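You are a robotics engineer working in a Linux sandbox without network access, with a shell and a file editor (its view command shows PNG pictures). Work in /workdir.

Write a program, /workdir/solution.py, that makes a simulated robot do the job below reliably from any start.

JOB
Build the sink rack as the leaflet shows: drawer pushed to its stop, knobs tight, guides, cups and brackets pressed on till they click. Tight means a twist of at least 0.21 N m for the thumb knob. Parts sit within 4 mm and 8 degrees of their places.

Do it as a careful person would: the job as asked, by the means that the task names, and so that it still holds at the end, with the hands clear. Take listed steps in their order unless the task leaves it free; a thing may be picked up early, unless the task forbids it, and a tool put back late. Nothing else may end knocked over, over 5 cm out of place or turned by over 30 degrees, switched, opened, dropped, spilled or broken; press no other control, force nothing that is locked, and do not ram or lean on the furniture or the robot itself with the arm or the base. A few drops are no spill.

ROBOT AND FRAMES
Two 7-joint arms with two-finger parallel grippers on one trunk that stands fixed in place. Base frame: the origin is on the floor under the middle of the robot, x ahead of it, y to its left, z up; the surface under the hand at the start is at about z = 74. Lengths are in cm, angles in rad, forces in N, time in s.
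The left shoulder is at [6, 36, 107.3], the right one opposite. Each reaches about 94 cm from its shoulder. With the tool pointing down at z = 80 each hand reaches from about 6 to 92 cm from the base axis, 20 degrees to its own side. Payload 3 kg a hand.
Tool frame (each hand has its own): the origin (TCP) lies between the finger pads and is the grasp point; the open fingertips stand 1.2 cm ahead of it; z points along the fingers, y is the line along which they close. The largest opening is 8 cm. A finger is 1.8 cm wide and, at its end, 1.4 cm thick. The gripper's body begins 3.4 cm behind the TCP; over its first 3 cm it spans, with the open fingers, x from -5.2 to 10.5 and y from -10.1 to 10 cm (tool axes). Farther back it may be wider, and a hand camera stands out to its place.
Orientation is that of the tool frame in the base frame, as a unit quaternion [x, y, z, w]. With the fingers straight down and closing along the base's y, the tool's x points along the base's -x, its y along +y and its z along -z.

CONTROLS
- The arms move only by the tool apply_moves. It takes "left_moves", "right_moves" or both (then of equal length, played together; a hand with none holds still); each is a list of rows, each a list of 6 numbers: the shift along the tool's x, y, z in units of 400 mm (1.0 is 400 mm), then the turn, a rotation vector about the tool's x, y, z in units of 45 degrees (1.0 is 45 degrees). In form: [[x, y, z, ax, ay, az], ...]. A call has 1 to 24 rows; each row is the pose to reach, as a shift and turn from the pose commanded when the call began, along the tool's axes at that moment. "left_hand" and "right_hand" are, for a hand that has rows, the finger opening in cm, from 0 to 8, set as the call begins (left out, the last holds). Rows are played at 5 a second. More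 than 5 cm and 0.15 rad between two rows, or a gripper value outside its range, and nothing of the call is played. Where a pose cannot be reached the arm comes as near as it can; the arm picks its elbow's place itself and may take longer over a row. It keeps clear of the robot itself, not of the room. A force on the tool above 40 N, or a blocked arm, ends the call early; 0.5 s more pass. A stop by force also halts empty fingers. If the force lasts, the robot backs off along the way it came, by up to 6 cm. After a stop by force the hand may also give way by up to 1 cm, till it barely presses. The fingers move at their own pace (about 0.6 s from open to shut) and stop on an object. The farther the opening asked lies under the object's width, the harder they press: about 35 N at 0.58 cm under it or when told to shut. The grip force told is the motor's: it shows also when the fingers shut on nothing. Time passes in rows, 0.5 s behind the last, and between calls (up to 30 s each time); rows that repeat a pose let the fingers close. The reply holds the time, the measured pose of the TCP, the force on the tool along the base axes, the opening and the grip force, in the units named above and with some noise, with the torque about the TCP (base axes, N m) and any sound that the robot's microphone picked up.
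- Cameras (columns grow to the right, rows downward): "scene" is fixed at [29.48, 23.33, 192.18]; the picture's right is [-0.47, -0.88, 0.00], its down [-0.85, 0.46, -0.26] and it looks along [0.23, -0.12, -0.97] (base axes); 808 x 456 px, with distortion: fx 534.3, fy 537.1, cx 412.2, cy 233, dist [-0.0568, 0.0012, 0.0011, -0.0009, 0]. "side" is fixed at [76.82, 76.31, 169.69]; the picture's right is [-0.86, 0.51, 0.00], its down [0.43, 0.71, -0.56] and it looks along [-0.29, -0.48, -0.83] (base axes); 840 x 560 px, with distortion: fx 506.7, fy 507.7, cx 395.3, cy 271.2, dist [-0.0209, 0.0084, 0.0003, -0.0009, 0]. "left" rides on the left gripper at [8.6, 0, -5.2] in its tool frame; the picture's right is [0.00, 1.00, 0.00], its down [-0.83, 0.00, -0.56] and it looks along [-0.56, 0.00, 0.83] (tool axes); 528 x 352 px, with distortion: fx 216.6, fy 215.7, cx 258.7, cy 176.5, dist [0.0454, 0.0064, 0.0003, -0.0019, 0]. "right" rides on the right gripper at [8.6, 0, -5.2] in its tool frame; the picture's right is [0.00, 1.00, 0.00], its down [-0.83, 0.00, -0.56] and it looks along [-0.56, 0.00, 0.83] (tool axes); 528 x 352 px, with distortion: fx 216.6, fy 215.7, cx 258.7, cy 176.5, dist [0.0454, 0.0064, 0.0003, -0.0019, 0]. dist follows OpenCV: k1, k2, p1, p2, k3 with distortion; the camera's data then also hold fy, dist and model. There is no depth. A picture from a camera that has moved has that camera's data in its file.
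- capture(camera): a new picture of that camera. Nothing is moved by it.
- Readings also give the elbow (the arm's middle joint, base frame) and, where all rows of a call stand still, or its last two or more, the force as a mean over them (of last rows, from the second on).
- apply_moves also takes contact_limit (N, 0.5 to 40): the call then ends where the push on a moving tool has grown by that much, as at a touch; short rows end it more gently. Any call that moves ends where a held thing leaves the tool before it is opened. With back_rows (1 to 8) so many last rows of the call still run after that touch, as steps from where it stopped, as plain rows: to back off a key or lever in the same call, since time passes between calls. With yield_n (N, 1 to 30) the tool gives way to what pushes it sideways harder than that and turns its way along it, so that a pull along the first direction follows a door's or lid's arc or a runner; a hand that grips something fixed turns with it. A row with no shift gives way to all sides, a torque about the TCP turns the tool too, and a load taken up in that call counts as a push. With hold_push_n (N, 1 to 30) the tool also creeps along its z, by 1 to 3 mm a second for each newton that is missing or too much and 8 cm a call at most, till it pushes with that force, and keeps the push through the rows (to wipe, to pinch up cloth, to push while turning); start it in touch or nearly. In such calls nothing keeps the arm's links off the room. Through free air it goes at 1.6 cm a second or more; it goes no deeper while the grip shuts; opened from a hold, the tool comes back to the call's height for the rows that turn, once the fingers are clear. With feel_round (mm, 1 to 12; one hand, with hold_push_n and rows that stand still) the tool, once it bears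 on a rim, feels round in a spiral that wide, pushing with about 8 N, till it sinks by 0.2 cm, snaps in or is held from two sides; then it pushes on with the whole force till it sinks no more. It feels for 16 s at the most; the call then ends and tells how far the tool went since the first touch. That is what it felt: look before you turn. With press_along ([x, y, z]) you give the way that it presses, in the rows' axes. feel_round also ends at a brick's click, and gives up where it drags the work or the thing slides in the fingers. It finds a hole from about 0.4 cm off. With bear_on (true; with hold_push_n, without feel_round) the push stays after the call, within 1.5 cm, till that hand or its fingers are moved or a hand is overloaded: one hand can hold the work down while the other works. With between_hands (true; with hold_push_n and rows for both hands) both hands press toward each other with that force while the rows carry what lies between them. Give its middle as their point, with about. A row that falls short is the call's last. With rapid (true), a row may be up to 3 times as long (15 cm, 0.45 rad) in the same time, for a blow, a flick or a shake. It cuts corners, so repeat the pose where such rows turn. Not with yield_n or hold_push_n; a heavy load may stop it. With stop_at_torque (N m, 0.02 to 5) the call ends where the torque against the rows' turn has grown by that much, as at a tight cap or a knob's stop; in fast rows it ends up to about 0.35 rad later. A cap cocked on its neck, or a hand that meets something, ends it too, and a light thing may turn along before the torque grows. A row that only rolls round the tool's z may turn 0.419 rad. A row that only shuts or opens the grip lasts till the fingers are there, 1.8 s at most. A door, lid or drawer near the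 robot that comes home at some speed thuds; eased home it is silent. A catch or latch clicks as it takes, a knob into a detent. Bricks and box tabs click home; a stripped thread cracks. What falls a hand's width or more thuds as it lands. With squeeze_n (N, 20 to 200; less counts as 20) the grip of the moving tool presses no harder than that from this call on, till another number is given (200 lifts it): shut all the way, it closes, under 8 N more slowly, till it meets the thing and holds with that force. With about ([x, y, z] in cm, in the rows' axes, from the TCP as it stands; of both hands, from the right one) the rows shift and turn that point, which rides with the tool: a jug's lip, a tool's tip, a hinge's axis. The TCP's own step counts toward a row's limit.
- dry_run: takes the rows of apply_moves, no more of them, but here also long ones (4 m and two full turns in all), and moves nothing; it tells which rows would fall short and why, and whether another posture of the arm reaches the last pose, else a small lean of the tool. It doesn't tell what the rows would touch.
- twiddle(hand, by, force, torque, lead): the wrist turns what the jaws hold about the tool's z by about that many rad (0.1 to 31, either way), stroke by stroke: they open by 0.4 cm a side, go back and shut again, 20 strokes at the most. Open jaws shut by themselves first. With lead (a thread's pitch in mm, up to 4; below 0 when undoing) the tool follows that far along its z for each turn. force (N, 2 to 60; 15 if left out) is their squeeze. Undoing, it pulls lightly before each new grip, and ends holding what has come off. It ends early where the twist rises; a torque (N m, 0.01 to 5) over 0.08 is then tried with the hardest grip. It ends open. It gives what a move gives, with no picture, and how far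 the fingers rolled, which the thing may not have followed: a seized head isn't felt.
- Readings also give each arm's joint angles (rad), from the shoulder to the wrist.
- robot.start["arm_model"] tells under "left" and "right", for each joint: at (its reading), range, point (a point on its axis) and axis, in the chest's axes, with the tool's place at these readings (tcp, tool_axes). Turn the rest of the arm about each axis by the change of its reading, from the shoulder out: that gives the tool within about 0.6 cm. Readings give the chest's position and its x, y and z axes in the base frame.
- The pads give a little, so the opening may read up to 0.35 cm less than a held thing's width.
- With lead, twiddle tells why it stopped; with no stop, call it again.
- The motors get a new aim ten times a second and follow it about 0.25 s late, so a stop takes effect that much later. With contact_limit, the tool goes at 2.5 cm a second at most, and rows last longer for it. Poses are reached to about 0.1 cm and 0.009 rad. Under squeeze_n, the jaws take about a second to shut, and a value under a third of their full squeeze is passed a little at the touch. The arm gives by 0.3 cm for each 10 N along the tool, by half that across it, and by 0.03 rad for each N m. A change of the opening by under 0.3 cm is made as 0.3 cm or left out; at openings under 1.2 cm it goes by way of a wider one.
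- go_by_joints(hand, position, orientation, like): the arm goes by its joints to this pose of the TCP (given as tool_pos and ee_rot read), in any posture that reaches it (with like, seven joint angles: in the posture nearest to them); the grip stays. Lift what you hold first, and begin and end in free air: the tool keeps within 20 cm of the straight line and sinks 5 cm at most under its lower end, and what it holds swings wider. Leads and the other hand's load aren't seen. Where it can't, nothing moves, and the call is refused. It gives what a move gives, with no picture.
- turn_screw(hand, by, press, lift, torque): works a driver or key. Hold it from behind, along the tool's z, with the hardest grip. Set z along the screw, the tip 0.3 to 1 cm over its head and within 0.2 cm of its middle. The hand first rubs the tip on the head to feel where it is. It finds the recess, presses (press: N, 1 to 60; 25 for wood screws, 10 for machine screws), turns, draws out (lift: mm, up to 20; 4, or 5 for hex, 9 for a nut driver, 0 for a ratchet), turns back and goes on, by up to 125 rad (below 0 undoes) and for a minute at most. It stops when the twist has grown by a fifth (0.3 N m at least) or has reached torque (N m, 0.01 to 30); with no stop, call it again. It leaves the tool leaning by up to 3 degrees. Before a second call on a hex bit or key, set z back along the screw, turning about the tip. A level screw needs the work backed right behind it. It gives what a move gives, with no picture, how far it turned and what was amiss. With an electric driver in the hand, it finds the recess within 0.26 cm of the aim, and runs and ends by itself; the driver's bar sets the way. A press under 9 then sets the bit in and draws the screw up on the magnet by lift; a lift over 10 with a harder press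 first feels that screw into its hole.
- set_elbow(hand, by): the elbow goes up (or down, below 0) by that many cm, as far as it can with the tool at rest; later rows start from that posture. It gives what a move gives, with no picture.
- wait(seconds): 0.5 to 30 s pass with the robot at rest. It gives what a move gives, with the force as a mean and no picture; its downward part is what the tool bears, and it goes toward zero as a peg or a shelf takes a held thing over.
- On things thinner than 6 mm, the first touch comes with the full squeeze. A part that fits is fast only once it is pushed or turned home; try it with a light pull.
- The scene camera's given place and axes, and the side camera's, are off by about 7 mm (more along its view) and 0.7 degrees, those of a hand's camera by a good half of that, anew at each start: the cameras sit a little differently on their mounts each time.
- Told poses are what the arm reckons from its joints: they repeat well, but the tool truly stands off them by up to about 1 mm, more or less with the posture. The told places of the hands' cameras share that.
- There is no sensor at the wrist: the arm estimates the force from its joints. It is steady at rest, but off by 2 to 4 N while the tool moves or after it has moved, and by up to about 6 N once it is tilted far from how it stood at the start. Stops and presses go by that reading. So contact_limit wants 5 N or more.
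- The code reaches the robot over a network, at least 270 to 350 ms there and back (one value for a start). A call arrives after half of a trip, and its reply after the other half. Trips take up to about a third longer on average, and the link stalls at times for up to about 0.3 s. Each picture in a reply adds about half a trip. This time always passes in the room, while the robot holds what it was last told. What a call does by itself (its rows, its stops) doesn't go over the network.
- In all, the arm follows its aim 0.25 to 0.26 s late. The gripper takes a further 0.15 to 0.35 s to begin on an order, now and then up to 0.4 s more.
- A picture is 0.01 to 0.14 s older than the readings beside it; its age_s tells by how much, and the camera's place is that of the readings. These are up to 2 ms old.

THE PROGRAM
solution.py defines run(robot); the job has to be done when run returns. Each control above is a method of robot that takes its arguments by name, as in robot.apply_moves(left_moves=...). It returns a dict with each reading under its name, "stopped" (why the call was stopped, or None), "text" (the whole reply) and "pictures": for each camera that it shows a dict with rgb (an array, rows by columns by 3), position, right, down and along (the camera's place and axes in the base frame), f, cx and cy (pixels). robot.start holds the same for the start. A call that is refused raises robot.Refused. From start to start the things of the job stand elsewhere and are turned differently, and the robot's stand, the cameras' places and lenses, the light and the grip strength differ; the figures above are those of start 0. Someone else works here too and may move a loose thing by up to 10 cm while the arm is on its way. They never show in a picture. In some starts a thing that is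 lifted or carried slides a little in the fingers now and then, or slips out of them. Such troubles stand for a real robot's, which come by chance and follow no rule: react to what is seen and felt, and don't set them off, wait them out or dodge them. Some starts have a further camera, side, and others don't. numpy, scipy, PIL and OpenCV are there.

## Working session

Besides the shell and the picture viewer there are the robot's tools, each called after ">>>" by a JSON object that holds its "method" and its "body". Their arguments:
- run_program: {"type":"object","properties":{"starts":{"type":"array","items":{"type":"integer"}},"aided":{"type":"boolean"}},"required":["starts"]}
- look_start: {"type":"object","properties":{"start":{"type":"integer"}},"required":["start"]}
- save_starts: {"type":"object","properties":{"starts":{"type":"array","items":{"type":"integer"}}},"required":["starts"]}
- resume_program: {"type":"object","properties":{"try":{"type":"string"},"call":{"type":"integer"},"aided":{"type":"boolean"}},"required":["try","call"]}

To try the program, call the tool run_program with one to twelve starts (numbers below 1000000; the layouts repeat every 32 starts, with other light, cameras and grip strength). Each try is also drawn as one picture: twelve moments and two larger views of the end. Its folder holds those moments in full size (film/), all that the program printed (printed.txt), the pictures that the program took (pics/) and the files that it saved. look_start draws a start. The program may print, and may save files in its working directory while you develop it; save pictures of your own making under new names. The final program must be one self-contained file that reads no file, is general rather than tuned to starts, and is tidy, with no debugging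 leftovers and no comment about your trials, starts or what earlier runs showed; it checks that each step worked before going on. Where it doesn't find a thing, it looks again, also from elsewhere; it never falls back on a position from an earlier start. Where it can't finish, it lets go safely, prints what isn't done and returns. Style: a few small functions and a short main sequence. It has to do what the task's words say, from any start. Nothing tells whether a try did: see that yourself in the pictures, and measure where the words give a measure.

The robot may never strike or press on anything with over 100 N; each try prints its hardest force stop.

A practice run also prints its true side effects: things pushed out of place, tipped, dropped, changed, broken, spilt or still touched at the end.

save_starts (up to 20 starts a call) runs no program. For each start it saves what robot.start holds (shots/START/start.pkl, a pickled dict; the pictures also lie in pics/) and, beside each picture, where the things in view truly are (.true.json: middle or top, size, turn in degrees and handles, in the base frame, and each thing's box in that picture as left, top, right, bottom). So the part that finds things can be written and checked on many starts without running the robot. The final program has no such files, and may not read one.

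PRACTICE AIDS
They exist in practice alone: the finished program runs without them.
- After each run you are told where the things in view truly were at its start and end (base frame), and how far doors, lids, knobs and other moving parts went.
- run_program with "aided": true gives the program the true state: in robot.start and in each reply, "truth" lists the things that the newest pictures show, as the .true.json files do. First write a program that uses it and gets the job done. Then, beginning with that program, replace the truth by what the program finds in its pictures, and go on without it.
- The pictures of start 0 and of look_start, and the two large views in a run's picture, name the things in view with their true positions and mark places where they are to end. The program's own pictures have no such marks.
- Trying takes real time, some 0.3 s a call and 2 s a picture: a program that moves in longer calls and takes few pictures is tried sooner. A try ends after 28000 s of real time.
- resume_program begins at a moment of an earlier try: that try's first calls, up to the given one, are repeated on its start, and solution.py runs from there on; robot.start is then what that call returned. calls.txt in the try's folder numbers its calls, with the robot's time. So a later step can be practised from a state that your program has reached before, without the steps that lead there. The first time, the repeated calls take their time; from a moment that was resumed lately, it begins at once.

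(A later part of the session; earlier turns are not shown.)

```bash
cd /workdir; wc -l src/*.py dev/*.py; ls runs | tail -20
```

```text
   192 src/a_geom.py
   284 src/b_models.py
   263 src/c_motion.py
   367 src/d_vision.py
    66 src/e_look.py
    97 src/f_stock.py
     5 dev/build.py
    19 dev/c1.py
    34 dev/c2.py
    28 dev/cam.py
    15 dev/crop.py
   108 dev/devfit.py
    43 dev/e1.py
    17 dev/f1.py
    12 dev/f2.py
    19 dev/f3.py
    13 dev/f4.py
    15 dev/f5.py
    25 dev/f6.py
    15 dev/f7.py
    11 dev/f8.py
    26 dev/hooks.py
     4 dev/lib.py
     5 dev/m_stock.py
    17 dev/m_survey.py
    57 dev/models.py
    18 dev/mont.py
    58 dev/off.py
   159 dev/old_geom.py
    12 dev/p1.py
    23 dev/p2.py
    20 dev/p3.py
    10 dev/p4.py
    12 dev/t1.py
     8 dev/t2.py
    26 dev/t3.py
     9 dev/t4.py
     6 dev/t5.py
    19 dev/t6.py
    43 dev/xlib.py
  2180 total
010_start0
010_start2
011_start0
011_start1
011_start10
011_start11
011_start13
011_start16
011_start17
011_start21
011_start26
011_start31
011_start5
011_start8
012_start0
012_start13
012_start21
012_start26
012_start31
012_start5
```

```bash
cd /workdir; cat src/a_geom.py src/b_models.py
```

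```text
"""Builds the sink rack with two arms, guided by the hand cameras.

Every part is found by fitting its model to pictures. A part that lies the wrong way for its place is
passed from hand to hand until one hand has a grip that can fit it. Lengths are in cm; a pose is a
4 x 4 matrix.
"""
import functools
import itertools
from dataclasses import dataclass, field

import cv2
import numpy as np
from scipy.spatial.transform import Rotation

cv2.setNumThreads(1)
RANDOM = np.random.default_rng(0)
X, Y, Z = np.eye(3)
SAME = np.eye(4)
TABLE = 74.0


class Trouble(Exception):
    """A step did not go as it should."""


# ------------------------------------------------------------------ geometry

def unit(v):
    return v / (np.linalg.norm(v, axis=-1, keepdims=True) + 1e-12)


def shift(*v):
    pose = np.eye(4)
    pose[:3, 3] = np.ravel(v)
    return pose


def turn(axis, degrees):
    pose = np.eye(4)
    pose[:3, :3] = cv2.Rodrigues(unit(np.asarray(axis, float)) * np.radians(degrees))[0]
    return pose


def frame(origin, approach, closing):
    """Pose with its z along `approach` and its y toward `closing`."""
    z = unit(np.asarray(approach, float))
    y = unit(closing - np.dot(closing, z) * z)
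    pose = shift(origin)
    pose[:3, :3] = np.column_stack([np.cross(y, z), y, z])
    return pose


def inv(pose):
    return np.linalg.inv(pose)


def carry(pose, points):
    """The points as one pose, or each of many poses, carries them."""
    points = np.asarray(points, float)
    origin = pose[..., :3, 3] if points.ndim == 1 else pose[..., None, :3, 3]
    return points @ np.swapaxes(pose[..., :3, :3], -1, -2) + origin


def twist(pose):
    """Shift and rotation vector of a pose."""
    return np.concatenate([pose[..., :3, 3], Rotation.from_matrix(pose[..., :3, :3]).as_rotvec()], axis=-1)


def untwist(six):
    pose = shift(six[:3])
    pose[:3, :3] = cv2.Rodrigues(np.array(six[3:], float))[0]
    return pose


def gap(a, b):
    """Distance and angle (degrees) between two poses."""
    six = twist(inv(a) @ b)
    return np.linalg.norm(six[:3]), np.degrees(np.linalg.norm(six[3:]))


def raised(pose, height):
    return shift(0, 0, height) @ pose


def spaced(a, b, pitch):
    """Points at the middles of equal steps from a to b."""
    count = max(1, int(round(np.linalg.norm(b - a) / pitch)))
    return a + np.outer((np.arange(count) + 0.5) / count, b - a)


def circle(radius, a=0.0, b=0.0, sides=20):
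    angles = np.arange(sides) * 2 * np.pi / sides
    return np.c_[a + radius * np.cos(angles), b + radius * np.sin(angles)]


def oblong(xs, ys):
    return [(xs[0], ys[0]), (xs[1], ys[0]), (xs[1], ys[1]), (xs[0], ys[1])]


def about(middle, half):
    return middle - half, middle + half


def anticlockwise(outline):
    flat = np.array(outline, float)
    return flat if cv2.contourArea(flat.astype(np.float32), oriented=True) > 0 else flat[::-1]


class Prism:
    """A convex outline drawn out along one axis; `curved` marks an outline that stands for a curve."""

    def __init__(self, outline, span, tint=None, axis=2, curved=False):
        flat, up = anticlockwise(outline), np.eye(3)[axis]
        bottom, top = (np.roll(np.c_[flat, np.full(len(flat), level)], axis + 1, axis=1) for level in sorted(span))
        sides = unit(np.cross(np.roll(bottom, -1, axis=0) - bottom, up))
        self.tint, self.corners = tint, np.vstack([bottom, top])
        self.normals = np.vstack([sides, -up, up])
        self.offsets = np.r_[(sides * bottom).sum(1), -up @ bottom[0], up @ top[0]]
        self.edges = []
        for i, j in zip(range(len(flat)), np.roll(range(len(flat)), -1)):
            self.edges += [(bottom[i], bottom[j], sides[i], -up, False), (top[i], top[j], sides[i], up, False),
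                           (bottom[j], top[j], sides[i], sides[j], curved)]


def block(xs, ys, zs, tint=None):
    return Prism(oblong(xs, ys), zs, tint)


def cylinder(radius, span, tint=None, at=(0, 0), axis=2):
    return Prism(circle(radius, *at), span, tint, axis, curved=True)


def walls(xs, ys, zs, thick, tint=None):
    inner = (ys[0] + thick, ys[1] - thick)
    return [block(xs, (ys[0], inner[0]), zs, tint), block(xs, (inner[1], ys[1]), zs, tint),
            block((xs[0], xs[0] + thick), inner, zs, tint), block((xs[1] - thick, xs[1]), inner, zs, tint)]


class Shape:
    """A union of prisms, with points along its edges. `marks` are patches on top: (outline, height, tint)."""

    def __init__(self, pieces, marks=(), pitch=0.3):
        self.pieces = pieces
        self.corners = np.vstack([piece.corners for piece in pieces])
        self.middle = (self.corners.min(0) + self.corners.max(0)) / 2
        self.radius = np.linalg.norm(self.corners - self.middle, axis=1).max()
        self.normals = np.vstack([piece.normals for piece in pieces])
        self.offsets = np.concatenate([piece.offsets for piece in pieces])
        self.firsts = np.cumsum([0] + [len(piece.offsets) for piece in pieces[:-1]])
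        self.patches = [(piece.corners, piece.tint) for piece in pieces if piece.tint]
        edges = [(*edge, edge[2] + edge[3], piece.tint or '', False) for piece in pieces for edge in piece.edges]
        for outline, height, tint in marks:
            ring = np.c_[anticlockwise(outline), np.full(len(outline), height)]
            self.patches.append((ring, tint))
            edges += [(a, b, Z, Z, False, np.cross(b - a, Z), tint, True) for a, b in zip(ring, np.roll(ring, -1, axis=0))]
        self.patch_corners = np.vstack([corners for corners, _ in self.patches])
        self.patch_firsts = np.cumsum([0] + [len(corners) for corners, _ in self.patches])
        runs = [spaced(a, b, pitch) for a, b, *_ in edges]
        points, edge_of = np.vstack(runs), np.repeat(np.arange(len(edges)), [len(run) for run in runs])
        start, end, face_a, face_b, curved, outward, tint, mark = (np.array(column)[edge_of] for column in zip(*edges))
        along = unit(end - start)
        keep = mark | np.where(curved, self.depth(points + 0.01 * face_a) > 0, self.is_crease(points, along, face_a))
        self.points, self.along, self.face_a, self.face_b, self.curved, self.outward, self.tint, self.mark = (
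            column[keep] for column in (points, along, face_a, face_b, curved, unit(outward), tint, mark))

    def depth(self, points):
        """About the distance from the surface, below zero inside."""
        return np.maximum.reduceat(points @ self.normals.T - self.offsets, self.firsts, axis=1).min(1)

    def is_crease(self, points, along, face):
        """Whether the union really has an edge there, not a seam in a flat face or inside it."""
        across = np.cross(along, face)
        angles = (np.arange(24) + 0.5) * np.pi / 12
        inside = sum(self.depth(points + 0.02 * (np.cos(a) * face + np.sin(a) * across)) < 1e-6 for a in angles)
        return (inside != 12) & (inside < 23)

    def hides(self, points, eye, margin=-0.012):
        """Whether the shape, grown by the margin, lies between each point and the eye."""
        near = points @ self.normals.T - self.offsets - margin
        slope = (eye @ self.normals.T - self.offsets - margin) - near
        crossing = -near / np.where(np.abs(slope) < 1e-9, 1e-9, slope)
        enter = np.maximum.reduceat(np.where(slope < -1e-9, crossing, 0.0), self.firsts, axis=1)
        leave = np.minimum.reduceat(np.where(slope < -1e-9, 1.0, crossing), self.firsts, axis=1)
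        return (enter < np.minimum(leave, 1.0)).any(1)

    def seen_from(self, eye):
        """Indices of the edge points that show from the eye, and which of them bound a patch of colour."""
        to_eye = eye - self.points
        front_a, front_b = (to_eye * self.face_a).sum(1) > 0, (to_eye * self.face_b).sum(1) > 0
        index = np.flatnonzero(np.where(self.curved, front_a != front_b, front_a | front_b))
        index = index[~self.hides(self.points[index], eye)]
        return index, ((front_a != front_b) | self.mark)[index]


# ------------------------------------------------------------------ the hand

FINGERTIP, HALF_FINGER, WIDEST = 1.2, 0.9, 8.0
BODY_MARGIN = 0.6
BODY = np.array([[(-2.2, -10.1, -5.0), (2.2, 10.1, -3.4)], [(-3.1, -10.1, -10.3), (3.1, 10.1, -5.0)],
                 [(3.0, -2.0, -9.5), (10.5, 2.0, -4.8)], [(-5.2, -1.8, -8.8), (-3.0, 1.8, -4.6)],
                 [(-4.4, -4.4, -16.0), (4.4, 4.4, -10.3)]]) + [[-BODY_MARGIN], [BODY_MARGIN]]
HAND_BALLS = np.array([(0, y, -7, 4.6) for y in (-7.5, -2.5, 2.5, 7.5)] + [(0, y, -1.3, 2.6) for y in (-3.5, 0, 3.5)]
                      + [(8, 0, -7, 3.4), (0, 0, -13, 5), (0, 0, -21, 6.5)], float)


def hand_boxes(narrow, wide):
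    """Lowest and highest corners of the boxes that the hand fills between two openings."""
    steps = [(HALF_FINGER, 1.4, -0.5, FINGERTIP), (1.05, 2.0, -1.7, -0.5), (1.05, 2.7, -3.4, -1.7)]
    fingers = [[(-half, narrow / 2, back), (half, wide / 2 + thick, front)] for half, thick, back, front in steps]
    return np.vstack([fingers, np.sort(np.multiply(fingers, (1, -1, 1)), axis=1), BODY])


def skin(boxes, pitches):
    """Points on the faces of the boxes."""
    points = []
    for (low, high), pitch in zip(boxes, pitches):
        grid = np.array(list(itertools.product(*(np.linspace(a, b, int((b - a) / pitch) + 2) for a, b in zip(low, high)))))
        points.append(grid[((grid == low) | (grid == high)).any(1)])
    return np.vstack(points)


@functools.lru_cache(64)
def hand_skin(narrow, wide):
    return skin(hand_boxes(narrow, wide), [0.7] * 6 + [1.4] * 4 + [2.5])


def outside(boxes, points):
    """How far the nearest of the points is from the boxes."""
    return np.maximum(boxes[:, None, 0] - points, points - boxes[:, None, 1]).max(2).min()


def finger_pieces(opening):
    outlines = [[(0, -0.5), (0, 1.2), (1.35, 1.2), (1.65, -0.5)], [(0.8, -0.5), (1.65, -0.5), (2.1, -1.5), (1.1, -1.5)],
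                [(1.1, -1.5), (2.1, -1.5), (2.8, -2.8), (2.8, -4.5), (1.6, -4.5)]]
    return [Prism((np.array(outline) + (opening / 2, 0)) * (side, 1), about(0, half), tint, axis=0)
            for side in (-1, 1) for outline, half, tint in zip(outlines, (0.95, 1.0, 1.05), ('dark', None, None))]


# ------------------------------------------------------------------ the parts

@dataclass(eq=False)
class Grip:
    """Where the tool stands on a part. `fits` marks a grip with which the part can be put in its place."""
    pose: np.ndarray
    width: float
    cost: float
    fits: bool
    play: float

    @property
    def opening(self):
        return min(WIDEST, self.width + 2 * self.play)

    def boxes(self):
        """What the hand fills as it comes in along its axis and closes."""
        return hand_boxes(self.width, self.opening) - [[[0, 0, 6], [0, 0, 0]]]


def pinch(tip, approach, closing, width, tilts=(0,), cost=0.0, fits=False, play=0.7):
    """Grips whose fingertips come as far as `tip`: one for each tilt and each side for the camera."""
    grips = []
    for tilt in tilts:
        lead = FINGERTIP * np.cos(np.radians(tilt)) + HALF_FINGER * abs(np.sin(np.radians(tilt)))
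        pose = frame(tip - lead * approach, approach, closing) @ turn(Y, tilt)
        grips += [Grip(pose @ turn(Z, roll), width, cost + abs(tilt) / 40, fits, play) for roll in (0, 180)]
    return grips


def leaning(*degrees):
    return (0, *degrees, *(-angle for angle in degrees))


@dataclass(eq=False)
class Kind:
    """A sort of thing. Each of its `cues` is a tint, the point where it shows and the size of the patch; `rests` are the ways
    it can lie; `alike` are the turns that leave it the same, and `spin` is the axis about which it is round."""
    name: str
    shape: Shape
    cues: list = ()
    rests: list = field(default_factory=lambda: [SAME])
    grips: list = field(default_factory=list)
    alike: list = field(default_factory=lambda: [SAME])
    spin: np.ndarray = None
    yaws: range = range(0, 360, 15)
    margin: float = 0.05

    @property
    def spread(self):
        """How far off a first guess at its pose may be."""
        loose, radius = len(self.rests) > 1, self.shape.radius
        return np.r_[[0.4 + 0.05 * radius] * 2, 0.3 * loose, [0.12 * loose] * 2, 0.4 / np.sqrt(radius + 3)]

    @property
    def slack(self):
        """How far off a good guess may be."""
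        tilt = 0.07 if len(self.rests) > 1 else 0.004
        return np.array([0.35, 0.35, 0.15, tilt, tilt, 0.35 / self.shape.radius])

    def angle(self, pose, other):
        """Degrees between two poses, as far as they can be told apart."""
        if self.spin is None:
            return min(gap(pose @ same, other)[1] for same in self.alike)
        axis = other[:3, :3] @ self.spin
        return np.degrees(np.arccos(np.clip(max((pose @ same)[:3, :3] @ self.spin @ axis for same in self.alike), -1, 1)))

    def __post_init__(self):
        grips = []
        for grip, same in itertools.product(self.grips, self.alike):
            pose = same @ grip.pose
            fresh = not any(np.allclose(pose, other.pose, atol=1e-6) for other in grips)
            if fresh and outside(grip.boxes(), carry(inv(pose), self.shape.points)) > -0.04:
                grips.append(Grip(pose, grip.width, grip.cost, grip.fits, grip.play))
        self.grips = grips


def turns(axis, count):
    return [turn(axis, 360 * k / count) for k in range(count)]


SIDES = (-1, 1)
PLATE_TOP, POST_LENGTH, SHELF_FLOOR, SHELF_TOP, SHELF_WALL = 1.2, 12.4, 0.3, 3.2, 7.1
STUDS = [(11.0 * u, 5.5 * v) for v in (1, -1) for u in SIDES]
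RACK_MIDDLE, GUIDE_SPAN, BRACKET_SPAN, CUP_SPAN = -0.1, 8.9, 6.15, 3.8


def base_kind():
    pieces = [block(about(0, 12.6), about(0, 8.1), (0, PLATE_TOP), 'white'),
              block(about(0, 5.95), (7.54, 8.1), (PLATE_TOP, 2.7), 'dark')]
    for u, v in STUDS:
        pieces += walls(about(u, 1.2), about(v + RACK_MIDDLE, 1.2), (PLATE_TOP, 3.77), 0.3, 'white')
    holes = [(circle(0.33, u * GUIDE_SPAN, RACK_MIDDLE + v * 2.6, 12), PLATE_TOP, 'dark') for u in SIDES for v in SIDES]
    grips = pinch((0, 7.82, 1.45), -Z, Y, 0.56, leaning(15, 30), fits=True)
    grips += [grip for u, v in STUDS for grip in pinch((u, v + RACK_MIDDLE, 1.7), -Z, Y, 2.4, leaning(20), 1, True)]
    return Kind('base', Shape(pieces, holes), [('white', (0, 0, 1.2), 18), ('dark', (0, 7.8, 2.2), 3)], [SAME], grips)


def guide_kind():
    pieces = [block(about(0, 0.5), about(0, 3.8), (0, 2), 'dark')]
    pieces += [cylinder(0.29, (-0.78, 0), 'dark', (0, v * 2.6)) for v in SIDES]
    grips = pinch((0, 0, 0.25), -Z, X, 1, leaning(15, 30), fits=True) + pinch((0, 0, 0.95), -Z, X, 1, leaning(20), 1)
    grips += pinch((0, 2.3, 0.25), -Z, X, 1, leaning(20), 0.6) + pinch((0, 0, 1.7), Z, X, 1, cost=0.6)
    for v in (-1.1, 0, 1.1):
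        grips += pinch((-0.35, v, 1), -X, Z, 2, leaning(15, 30))
    grips += pinch((0, 2.1, 1), -Y, X, 1, leaning(25))
    rests = [turn(Y, 90) @ turn(Z, lean) for lean in leaning(12)] + [turn(Y, 110), turn(Y, 70), SAME, turn(Y, 180)]
    return Kind('guide', Shape(pieces, pitch=0.2), [('dark', (0, 0, 1), 3.5)], rests, grips, turns(Z, 2))


def drawer_kind():
    pieces = walls(about(0, 8.25), about(0, 6.5), (0, 6), 0.25, 'beige')
    pieces += [block(about(0, 8), about(0, 6.25), (0, 0.3), 'beige'), block(about(0, 2), (-8.1, -6.5), (3.4, 4.7), 'dark')]
    grips = pinch((0, 6.38, 3.9), -Z, Y, 0.25, leaning(15, 30), fits=True, play=1.0)
    for u in SIDES:
        grips += pinch((u * 8.13, 0, 3.9), -Z, X, 0.25, leaning(15, 30), 0.3, True, 1.0)
        grips += pinch((u * 3.5, -6.38, 3.9), -Z, Y, 0.25, leaning(15), 1.5, True, 1.0)
    return Kind('drawer', Shape(pieces, pitch=0.5), [('beige', (0, 0, 3), 13)], [SAME], grips)


def post_kind():
    pieces = [block(about(0, 0.8), about(0, 0.8), (0, POST_LENGTH), 'wood'), cylinder(0.28, (POST_LENGTH, 14.05))]
    grips = pinch((0, 0, 10.7), -Z, Y, 1.6, leaning(15, 30), fits=True)
    for height in (3, 6.2):
        grips += pinch((-0.65, 0, height), -X, Y, 1.6, leaning(20), 0.3)
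    return Kind('post', Shape(pieces), [('wood', (0, 0, 7), 2)], [SAME, turn(Y, 90), turn(Y, 80)], grips, turns(Z, 4))


def shelf_kind():
    pieces = [block(about(0, 12.5), about(0, 7.3), (0, SHELF_FLOOR), 'white')]
    pieces += walls(about(0, 8.64), about(0, 7.3), (SHELF_FLOOR, SHELF_TOP), 0.39, 'white')
    marks = [(oblong(about(0, 4), (-6.5, -4.5)), SHELF_FLOOR, 'green')]
    marks += [(circle(0.43, u, v, 12), SHELF_FLOOR, 'dark') for u, v in STUDS]
    for v, span, half in ((-SHELF_WALL, BRACKET_SPAN, 1.1), (SHELF_WALL, CUP_SPAN, 2.18)):
        marks += [(oblong(about(a * span + b * half, 0.15), about(v, 0.2)), SHELF_TOP, 'dark') for a in SIDES for b in SIDES]
    grips = []
    for side in SIDES:
        grips += pinch((0, side * SHELF_WALL, 1.1), -Z, Y, 0.39, leaning(15, 30), fits=True, play=0.9)
        grips += pinch((side * 8.45, 0, 1.1), -Z, X, 0.39, leaning(15, 30), 0.8, True, 0.9)
    return Kind('shelf', Shape(pieces, marks), [('green', (0, -5.5, SHELF_FLOOR), 4)], [SAME], grips)


def knob_kind():
    pieces = [cylinder(0.8, (0, 2.2), 'brass'), cylinder(1.4, (2.2, 3.76), 'dark')]
    grips = pinch((0, 0, 2.3), -Z, Y, 2.8, fits=True) + pinch((-0.95, 0, 3.1), -X, Y, 2.8, leaning(15, 30))
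    grips += pinch((-0.95, 0, 1.05), -X, Y, 1.6, leaning(15, 30), 0.2) + pinch((0, 0, 1.6), Z, Y, 1.6, cost=0.2)
    rests = [turn(Y, tilt) for tilt in (90, 76, 64, 103, 0, 180)]
    return Kind('knob', Shape(pieces, pitch=0.2), [('brass', (0, 0, 1.1), 2), ('dark', (0, 0, 3.5), 3)], rests, grips, turns(Z, 8), Z)


def hook(half, tint):
    """The cap and the lip that go over a wall of the shelf; the lip lies toward -y."""
    lip = [(-0.22, 0), (-0.55, 0), (-0.55, -1.2), (-0.5, -1.2), (-0.22, -0.95)]
    return [block(about(0, half), about(0, 0.55), (0, 1), tint), Prism(lip, about(0, half), tint, axis=0)]


def bracket_kind():
    leg = [(0.22, 0), (0.55, 0), (0.55, -2.4), (0.5, -2.4), (0.22, -2.15)]
    arm = [[(0.55, -2.4), (0.55, -0.4), (2.05, -0.4), (2.2, -0.55), (2.2, -2.4)], oblong((2.2, 3.3), (-2.4, -1.8)),
           [(3.75, -2.4), (3.75, -0.4), (3.45, -0.4), (3.3, -0.55), (3.3, -2.4)]]
    pieces = hook(0.9, 'orange') + [Prism(leg, about(0, 0.9), 'orange', axis=0)]
    pieces += [Prism(outline, about(0, 0.6), 'orange', axis=0) for outline in arm]
    grips = pinch((0, 0, -0.2), -Z, Y, 1.1, leaning(15, 30), fits=True) + pinch((0, 2.0, -2.0), -Z, X, 1.2, leaning(20), 0.5)
    grips += pinch((0, 2.1, -0.75), Z, X, 1.2, leaning(20, 40)) + pinch((0, 1.2, -1.6), -Y, X, 1.2, leaning(20), 0.2)
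    for side in SIDES:
        grips += pinch((side * 0.45, 0, 0.8), side * X, Y, 1.1, leaning(15, 30))
        grips += pinch((side * 0.3, 1.6, -0.8), side * X, Y, 4.3, leaning(15, 30), 1)
        grips += pinch((side * 0.45, 1.8, -1.4), side * X, Z, 2, leaning(15, 30), 0.5)
    rests = [turn(Y, side * tilt) @ turn(Z, side * -5.6) for side in SIDES for tilt in (90, 105, 75)]
    rests += [SAME, turn(X, 90), turn(X, -90), turn(X, 203)]
    return Kind('bracket', Shape(pieces, pitch=0.15), [('orange', (0, 1.1, -1), 3.5)], rests, grips)


def cup_kind():
    pieces = hook(2.0, 'green') + [block(about(0, 2.5), ys, (-6, 0), 'green') for ys in ((0.22, 0.5), (4.57, 4.85))]
    pieces += [Prism([(u * 2.8, 0.52), (u * 2.5, 0.22), (u * 2.5, 4.85), (u * 2.8, 4.55)], (-6, 0), 'green') for u in SIDES]
    pieces += [block(about(0, 2.5), (0.5, 4.57), (-6, -5.7), 'green')]
    grips = pinch((0, 0, -0.6), -Z, Y, 1.1, leaning(15, 30), fits=True) + pinch((0, 2.9, -2.2), -Z, X, 5.6, leaning(20), 0.5)
    grips += pinch((0, 2.5, -3.8), Z, X, 5.6, leaning(25), 0.2) + pinch((0, 2.53, -3.8), Z, Y, 4.63, leaning(25), 0.2)
    for side in SIDES:
        grips += pinch((0, 2.53 + side * 0.1, -4.3), side * Y, X, 5.6, leaning(15, 30))
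        grips += pinch((-side * 0.4, 2.53, -4.3), side * X, Y, 4.63, leaning(15, 30))
    rests = [SAME, turn(X, 81), turn(X, -90), turn(Y, 90), turn(Y, -90), turn(X, 193)]
    return Kind('cup', Shape(pieces), [('green', (0, 2.4, -3), 6)], rests, grips)


def rod_kind():
    pieces = [cylinder(0.48, about(0, 6.8), 'brass', axis=0)]
    pieces += [cylinder(0.72, (side * 6.8, side * 7.65), 'brass', axis=0) for side in SIDES]
    grips = pinch((0, 0, -0.6), -Z, Y, 1, leaning(15, 30), fits=True)
    grips += [grip for u in (-4, -2.5, 2.5, 4) for grip in pinch((u, 0, -0.6), -Z, Y, 1, leaning(25), 0.6, abs(u) < 3)]
    rests = [turn(Y, tilt) for tilt in (0, 8, 16)]
    return Kind('rod', Shape(pieces), [('brass', (0, 0, 0), 3.5)], rests, grips,
                [a @ b for a in turns(X, 4) for b in turns(Z, 2)], X, range(0, 360, 10))


def tray_kind(name, half_length, fixtures):
    pieces = walls(about(0, half_length), about(0, 16), (0, 1), 0.4, 'grey')
    pieces += [block(about(0, half_length - 0.4), about(0, 15.6), (0, 0.4), 'grey')]
    pieces += [block(about(u, a), about(v, b), (0.4, top), 'grey') for u, v, a, b, top in fixtures]
    return Kind(name, Shape(pieces, pitch=0.8), margin=0)


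def leaflet_kind():
    drawings = [(u, v, 1.5, 1.0) for u, v in ((5, 24), (-15, 13.5), (-5, 13.5), (5, 13.5), (15, 13.5), (-10, 5))]
    marks = [(oblong(about(u, a), about(v, b)), 0, 'beige') for u, v, a, b in drawings]
    marks += [(oblong((7.8, 12.2), (8, 9)), 0, 'green')]
    return Kind('leaflet', Shape([block(about(0, 21), (0.5, 31), (-0.5, 0), 'white')], marks, 1.0), rests=[turn(X, 61)])


@functools.lru_cache(16)
def hand_kind(opening):
    body = [block(*zip(low, high)) for low, high in BODY]
    return Kind('hand', Shape(finger_pieces(opening) + body, pitch=99), margin=0.25)


BASE, GUIDE, DRAWER, POST, SHELF = base_kind(), guide_kind(), drawer_kind(), post_kind(), shelf_kind()
KNOB, BRACKET, CUP, ROD, LEAFLET = knob_kind(), bracket_kind(), cup_kind(), rod_kind(), leaflet_kind()
DRAWER_TRAY = tray_kind('tray', 13.4, [(7.5, -6.8, 4.5, 0.2, 3.15), (10, 0.45, 0.92, 0.9, 1.9), (10, 10.4, 0.92, 0.9, 1.9),
                                       (-5, -13.1, 0.3, 1, 1.8), (5, -13.1, 0.3, 1, 1.8)])
SHELF_TRAY = tray_kind('tray', 14, [(u * 3.2, -4.9, 1.25, 1.25, 2) for u in (-3, -1, 1, 3)]
                       + [(u * 3.3, -11.5, 0.2, 0.2, 1.1) for u in (-3, -1, 1, 3)])
FLOORS = {DRAWER_TRAY: 0.4, SHELF_TRAY: 0.4, BASE: PLATE_TOP}
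COUNTS = {BASE: 1, DRAWER: 1, SHELF: 1, POST: 4, CUP: 2, ROD: 1, KNOB: 4, BRACKET: 2, GUIDE: 2}


@dataclass(eq=False)
class Thing:
    kind: Kind
    pose: np.ndarray

    @property
    def middle(self):
        return carry(self.pose, self.kind.shape.middle)


UNSEEN = Thing(Kind('room that may be taken', Shape([block((25, 110), (-70, 85), (0, 15), 'white'),
                                                     block((76, 110), (-35, 50), (0, 26))], pitch=99)), shift(0, 0, TABLE))
```

```bash
cd /workdir; cat src/c_motion.py
```

```text
# ------------------------------------------------------------------ room to move

class Relief:
    """How high things stand over each spot of the table, as they are and grown sideways."""
    CELL, CORNER, SIZE = 0.2, np.array([15.0, -80.0]), np.array([520, 880])

    def __init__(self, things, ground):
        self.top = ground.astype(np.float32)
        for thing in things:
            for piece in thing.kind.shape.pieces:
                self.add(piece, thing.pose)
        self.near, self.wide = (cv2.dilate(self.top, np.ones((size, size))) for size in (3, 21))

    def add(self, piece, pose):
        corners = carry(pose, piece.corners)
        cells = (corners[:, :2] - self.CORNER) / self.CELL
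        low, high = (np.clip(end, 0, self.SIZE).astype(int) for end in (cells.min(0) - 1, cells.max(0) + 2))
        if (high > low).all():
            covered = np.zeros(high - low, np.uint8)
            cv2.fillConvexPoly(covered, cv2.convexHull(((cells - low)[:, ::-1] * 16).astype(np.int32)), 1, shift=4)
            spots = self.CORNER + (np.argwhere(covered) + low) * self.CELL - pose[:2, 3]
            normals = piece.normals @ pose[:3, :3].T
            up = normals[:, 2] > 0.3
            roof = pose[2, 3] + ((piece.offsets[up] - spots @ normals[up, :2].T) / normals[up, 2]).min(1)
            window = self.top[low[0]:high[0], low[1]:high[1]]
            window[covered > 0] = np.maximum(window[covered > 0], np.minimum(roof, corners[:, 2].max()))

    @classmethod
    def under(cls, points, layer):
        cells = np.clip(np.rint((points[..., :2] - cls.CORNER) / cls.CELL).astype(int), 0, cls.SIZE - 1)
        return layer[cells[..., 0], cells[..., 1]]

    def headroom(self, points, layer):
        """Least height of each set of points over what lies under them."""
        return (points[..., 2] - self.under(points, layer)).min(-1)


BALL_BOTTOM = np.vstack([-Z] + [np.c_[circle(np.sin(a), sides=10), np.full(10, -np.cos(a))] for a in (0.7, 1.35)])


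def undersides(balls):
    points = balls[..., None, :3] + balls[..., None, 3:] * BALL_BOTTOM
    return points.reshape(*balls.shape[:-2], -1, 3)


def apart(balls, others):
    """Least gap between two sets of balls (x, y, z, radius)."""
    a, b = balls[..., :, None, :], others[..., None, :, :]
    return (np.linalg.norm(a[..., :3] - b[..., :3], axis=-1) - a[..., 3] - b[..., 3]).min((-1, -2))


def between(start, goal, step=4.7, long_way=False):
    """Poses on the straight way to the goal; `long_way` rolls the other way round the tool's axis."""
    change = inv(start) @ goal
    x, y, z, w = Rotation.from_matrix(change[:3, :3]).as_quat()
    roll = (np.degrees(2 * np.arctan2(z, w)) + 180) % 360 - 180
    swing = twist(change @ turn(Z, -roll))[3:]
    roll -= 360 * np.sign(roll) * long_way
    angle = np.hypot(np.linalg.norm(swing), np.radians(roll))
    count = int(max(np.linalg.norm(change[:3, 3]) / step, angle / 0.14)) + 1
    return [start @ untwist(np.r_[change[:3, 3], swing] * t) @ turn(Z, roll * t) for t in np.arange(1, count + 1) / count]


def arch(heights):
    """The lowest line without dips that stays over the heights."""
    line = np.array(heights, float)
    for i, j in itertools.combinations(range(len(line)), 2):
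        line[i:j + 1] = np.maximum(line[i:j + 1], np.linspace(heights[i], heights[j], j - i + 1))
    return line


# ------------------------------------------------------------------ the arms

DOWN = frame((0, 0, 0), -Z, Y)
EASY_POSTURE = np.array([0, 0.2, 0, 1.9, 0, 1.0, 0])
POSTURE_PULL = np.array([0, 0, 0.25, 0, 0.08, 0, 0])


class Arm:
    """One arm: its readings, its kinematics and what it holds (`load`, at `hold` in the tool's frame)."""

    def __init__(self, shop, side):
        self.shop, self.side, self.load, self.hold = shop, side, None, SAME
        start = shop.robot.start
        model, chest = start['arm_model'][side], np.array(start['chest axes'])
        self.at, self.home, self.limits = self.joints, self.pose, np.array(model['range'])
        self.limits[3, 0], self.limits[5] = 0.5, (-0.1, 3.0)
        self.axes, self.pivots = np.array(model['axis']) @ chest, np.array(model['point']) @ chest + start['chest position']
        self.screws = np.zeros((7, 4, 4))
        self.screws[:, :3, :3] = np.cross(np.eye(3), unit(self.axes)[:, None])
        self.screws[:, :3, 3] = np.cross(self.pivots, unit(self.axes))
        self.camera_fix = SAME

    def reading(self, name):
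        return np.array(self.shop.readings[f'{self.side}_{name}'], float)

    @property
    def joints(self):
        return self.reading('joint angles')

    @property
    def width(self):
        return float(self.reading('width'))

    @property
    def pose(self):
        pose = shift(self.reading('tool_pos'))
        pose[:3, :3] = Rotation.from_quat(self.reading('ee_rot')).as_matrix()
        return pose

    @property
    def other(self):
        return next(arm for arm in self.shop.arms if arm is not self)

    def chain(self, joints):
        """Tool poses, and the joints' pivots and axes, for many postures."""
        angles = (joints - self.at)[:, :, None, None]
        steps = SAME + np.sin(angles) * self.screws + (1 - np.cos(angles)) * (self.screws @ self.screws)
        links = np.stack(list(itertools.accumulate(steps.swapaxes(0, 1), np.matmul)), axis=1)
        pivots, axes = (np.einsum('nkij,kj->nki', links[..., :3, :3], v) for v in (self.pivots, self.axes))
        return links[:, 6] @ self.home, pivots + links[..., :3, 3], axes

    def approach(self, joints, goals, pull):
        """One step of the postures toward the goals, and how far off they were."""
        tools, pivots, axes = self.chain(joints)
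        turning = Rotation.from_matrix(goals[:, :3, :3] @ tools[:, :3, :3].swapaxes(1, 2)).as_rotvec()
        miss = np.c_[(goals - tools)[:, :3, 3] / 40, turning]
        size = np.linalg.norm(miss, axis=1, keepdims=True)
        lever = np.concatenate([np.cross(axes, tools[:, None, :3, 3] - pivots) / 40, axes], axis=2)
        cramp = np.maximum(0, self.limits[:, 0] + 0.4 - joints) - np.maximum(0, joints - self.limits[:, 1] + 0.4)
        drift = pull * (0.3 * cramp - POSTURE_PULL * joints)
        wanted = miss * np.minimum(1, 0.6 / (size + 1e-9)) - np.einsum('nki,nk->ni', lever, drift)
        step = lever @ np.linalg.solve(lever.swapaxes(1, 2) @ lever + 2e-3 * np.eye(6), wanted[..., None])
        return joints + drift + step[..., 0], size[:, 0] * 40

    def strain(self, joints):
        """A cost for postures near the ends of the joints' travel or with a twisted arm."""
        margin = np.minimum(joints - self.limits[:, 0], self.limits[:, 1] - joints)
        cost = 8 * (np.maximum(0, 0.5 - margin) ** 2).sum(1) + 0.25 * joints[:, 4] ** 2 + 0.25 * joints[:, 2] ** 2
        return np.where(margin.min(1) > 0.08, cost, np.inf)

    def postures(self, goals):
        """A posture for each goal and its strain, endless where the goal is out of reach."""
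        joints, roll = np.tile(EASY_POSTURE, (len(goals), 1)), self.limits[6].mean()
        for pull in [1] * 16 + [0] * 5:
            joints, miss = self.approach(joints, goals, pull)
            joints[:, :6] = np.clip(joints[:, :6], *self.limits[:6].T)
            joints[:, 6] = (joints[:, 6] - roll + np.pi) % (2 * np.pi) + roll - np.pi
        return joints, np.where(miss < 0.3, self.strain(joints), np.inf)

    def follow(self, poses):
        """The postures along a way from where the arm is, and the worst miss on it."""
        joints, postures, worst = self.joints[None], [], 0
        for pose in poses:
            for pull in (0.5, 0, 0):
                joints, miss = self.approach(joints, pose[None], pull)
                joints = np.clip(joints, *self.limits.T)
            postures.append(joints[0])
            worst = max(worst, miss[0])
        return np.array(postures), worst

    def balls(self, joints=None):
        """Balls that cover the arm (the first six) and its hand, for each posture."""
        tools, pivots, axes = self.chain(self.joints[None] if joints is None else joints)
        wrist, elbow = pivots[:, 5], pivots[:, 3]
        centres = [wrist + 6 * axes[:, 5], wrist - 6 * axes[:, 5], 0.7 * wrist + 0.3 * elbow, 0.4 * wrist + 0.6 * elbow,
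                   elbow, (elbow + pivots[:, 0]) / 2]
        centres = np.concatenate([np.stack(centres, axis=1), carry(tools, HAND_BALLS[:, :3])], axis=1)
        radii = np.r_[6, 6, 8.5, 8.5, 9, 9, HAND_BALLS[:, 3]]
        return np.concatenate([centres, np.broadcast_to(radii[:, None], (*centres.shape[:2], 1))], axis=2)

    def costs(self, goals, relief):
        """Strain of each goal, endless where the arm cannot take it or would touch things; and the postures."""
        joints, strain = self.postures(goals)
        return np.where(relief.headroom(undersides(self.balls(joints)[:, :6]), relief.wide) > 0, strain, np.inf), joints

    def outline(self):
        """Points of the hand and its load, in the tool's frame."""
        opening = round(self.width, 1)
        load = [carry(self.hold, self.load.kind.shape.points[::3])] if self.load else []
        return np.vstack([hand_skin(opening, opening), *load])

    def play(self, poses, opening=None, **options):
        """Moves through the poses; returns the last reply."""
        if opening is not None:
            options[f'{self.side}_hand'] = float(np.clip(opening, 0, WIDEST))
        for first in range(0, len(poses), 21):
            rows = twist(inv(self.pose) @ np.array(poses[first:first + 21])) / np.repeat([40, np.pi / 4], 3)
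            reply = self.shop.call('apply_moves', **{f'{self.side}_moves': rows.tolist()}, **options)
            if reply['stopped']:
                break
        return reply

    def slide(self, goal, step=2.5, **options):
        """Moves straight to the goal through free air."""
        stopped = self.play(between(self.pose, goal, step), **options)['stopped']
        if stopped:
            raise Trouble(f'the {self.side} arm was stopped: {stopped}')

    def route(self, goal, relief, long_way):
        """Poses that go up, over whatever is in the way, and down to the goal."""
        start = self.pose
        level = np.array([start] + between(start, goal, 3.5, long_way))
        heights = level[:, 2, 3] + np.maximum(0, 1.5 - relief.headroom(carry(level, self.outline()), relief.wide))
        for _ in range(2):
            level[:, 2, 3] = arch(heights)
            joints, miss = self.follow(level)
            room = relief.headroom(undersides(self.balls(joints)[:, :6]), relief.wide)
            heights = level[:, 2, 3] + np.maximum(0, 1 - room)
            if room.min() > 0:
                break
        level[:, 2, 3] = arch(heights)
        poses = between(start, level[0], 3.5) if level[0, 2, 3] > start[2, 3] + 0.2 else []
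        poses += [pose for a, b in zip(level, level[1:]) for pose in between(a, b)]
        poses += between(level[-1], goal, 3) if level[-1, 2, 3] > goal[2, 3] + 0.01 else []
        return poses, joints, miss

    def travel(self, goal, opening=None, clearance=3.0):
        """Takes the tool to the goal, clear of the things and of the other arm."""
        relief = self.shop.relief()
        poses, joints, miss = self.route(goal, relief, False)
        if miss > 1:
            poses, joints, miss = min((poses, joints, miss), self.route(goal, relief, True), key=lambda way: way[2])
        gaps = apart(self.balls(joints), self.other.balls())
        if gaps.min() < min(clearance, apart(self.balls(), self.other.balls())[0] - 0.5):
            if self.other.load or gap(self.other.pose, self.other.rest)[0] < 5:
                raise Trouble('the other arm is in the way')
            self.other.park()
            return self.travel(goal, opening, clearance)
        if miss > 3:
            self.swing_to(goal)
        else:
            stopped = self.play(poses + poses[-1:], opening)['stopped']
            if stopped:
                raise Trouble(f'the {self.side} arm was stopped: {stopped}')
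        distance, angle = gap(self.pose, goal)
        if distance > 1 or angle > 3:
            self.swing_to(goal)

    def swing_to(self, goal):
        """Reaches the goal in a fresh posture by way of the joints, high over the table."""
        if gap(self.other.pose, self.other.rest)[0] > 5 and not self.other.load:
            self.other.park()
        high, above = (raised(pose, max(0, 116 - pose[2, 3])) for pose in (self.pose, goal))
        self.slide(high, 4.5)
        try:
            self.shop.call('go_by_joints', hand=self.side, position=above[:3, 3].tolist(),
                           orientation=Rotation.from_matrix(above[:3, :3]).as_quat().tolist(),
                           like=self.postures(goal[None])[0][0].tolist())
        except self.shop.robot.Refused as refusal:
            raise Trouble(f'the {self.side} arm cannot get there') from refusal
        self.slide(goal, 4)
        if gap(self.pose, goal)[0] > 1:
            raise Trouble(f'the {self.side} arm falls short')

    @property
    def rest(self):
        return shift(40, self.pivots[0, 1] * 1.45, 112) @ DOWN

    def park(self):
        self.travel(self.rest, clearance=0.5)
```

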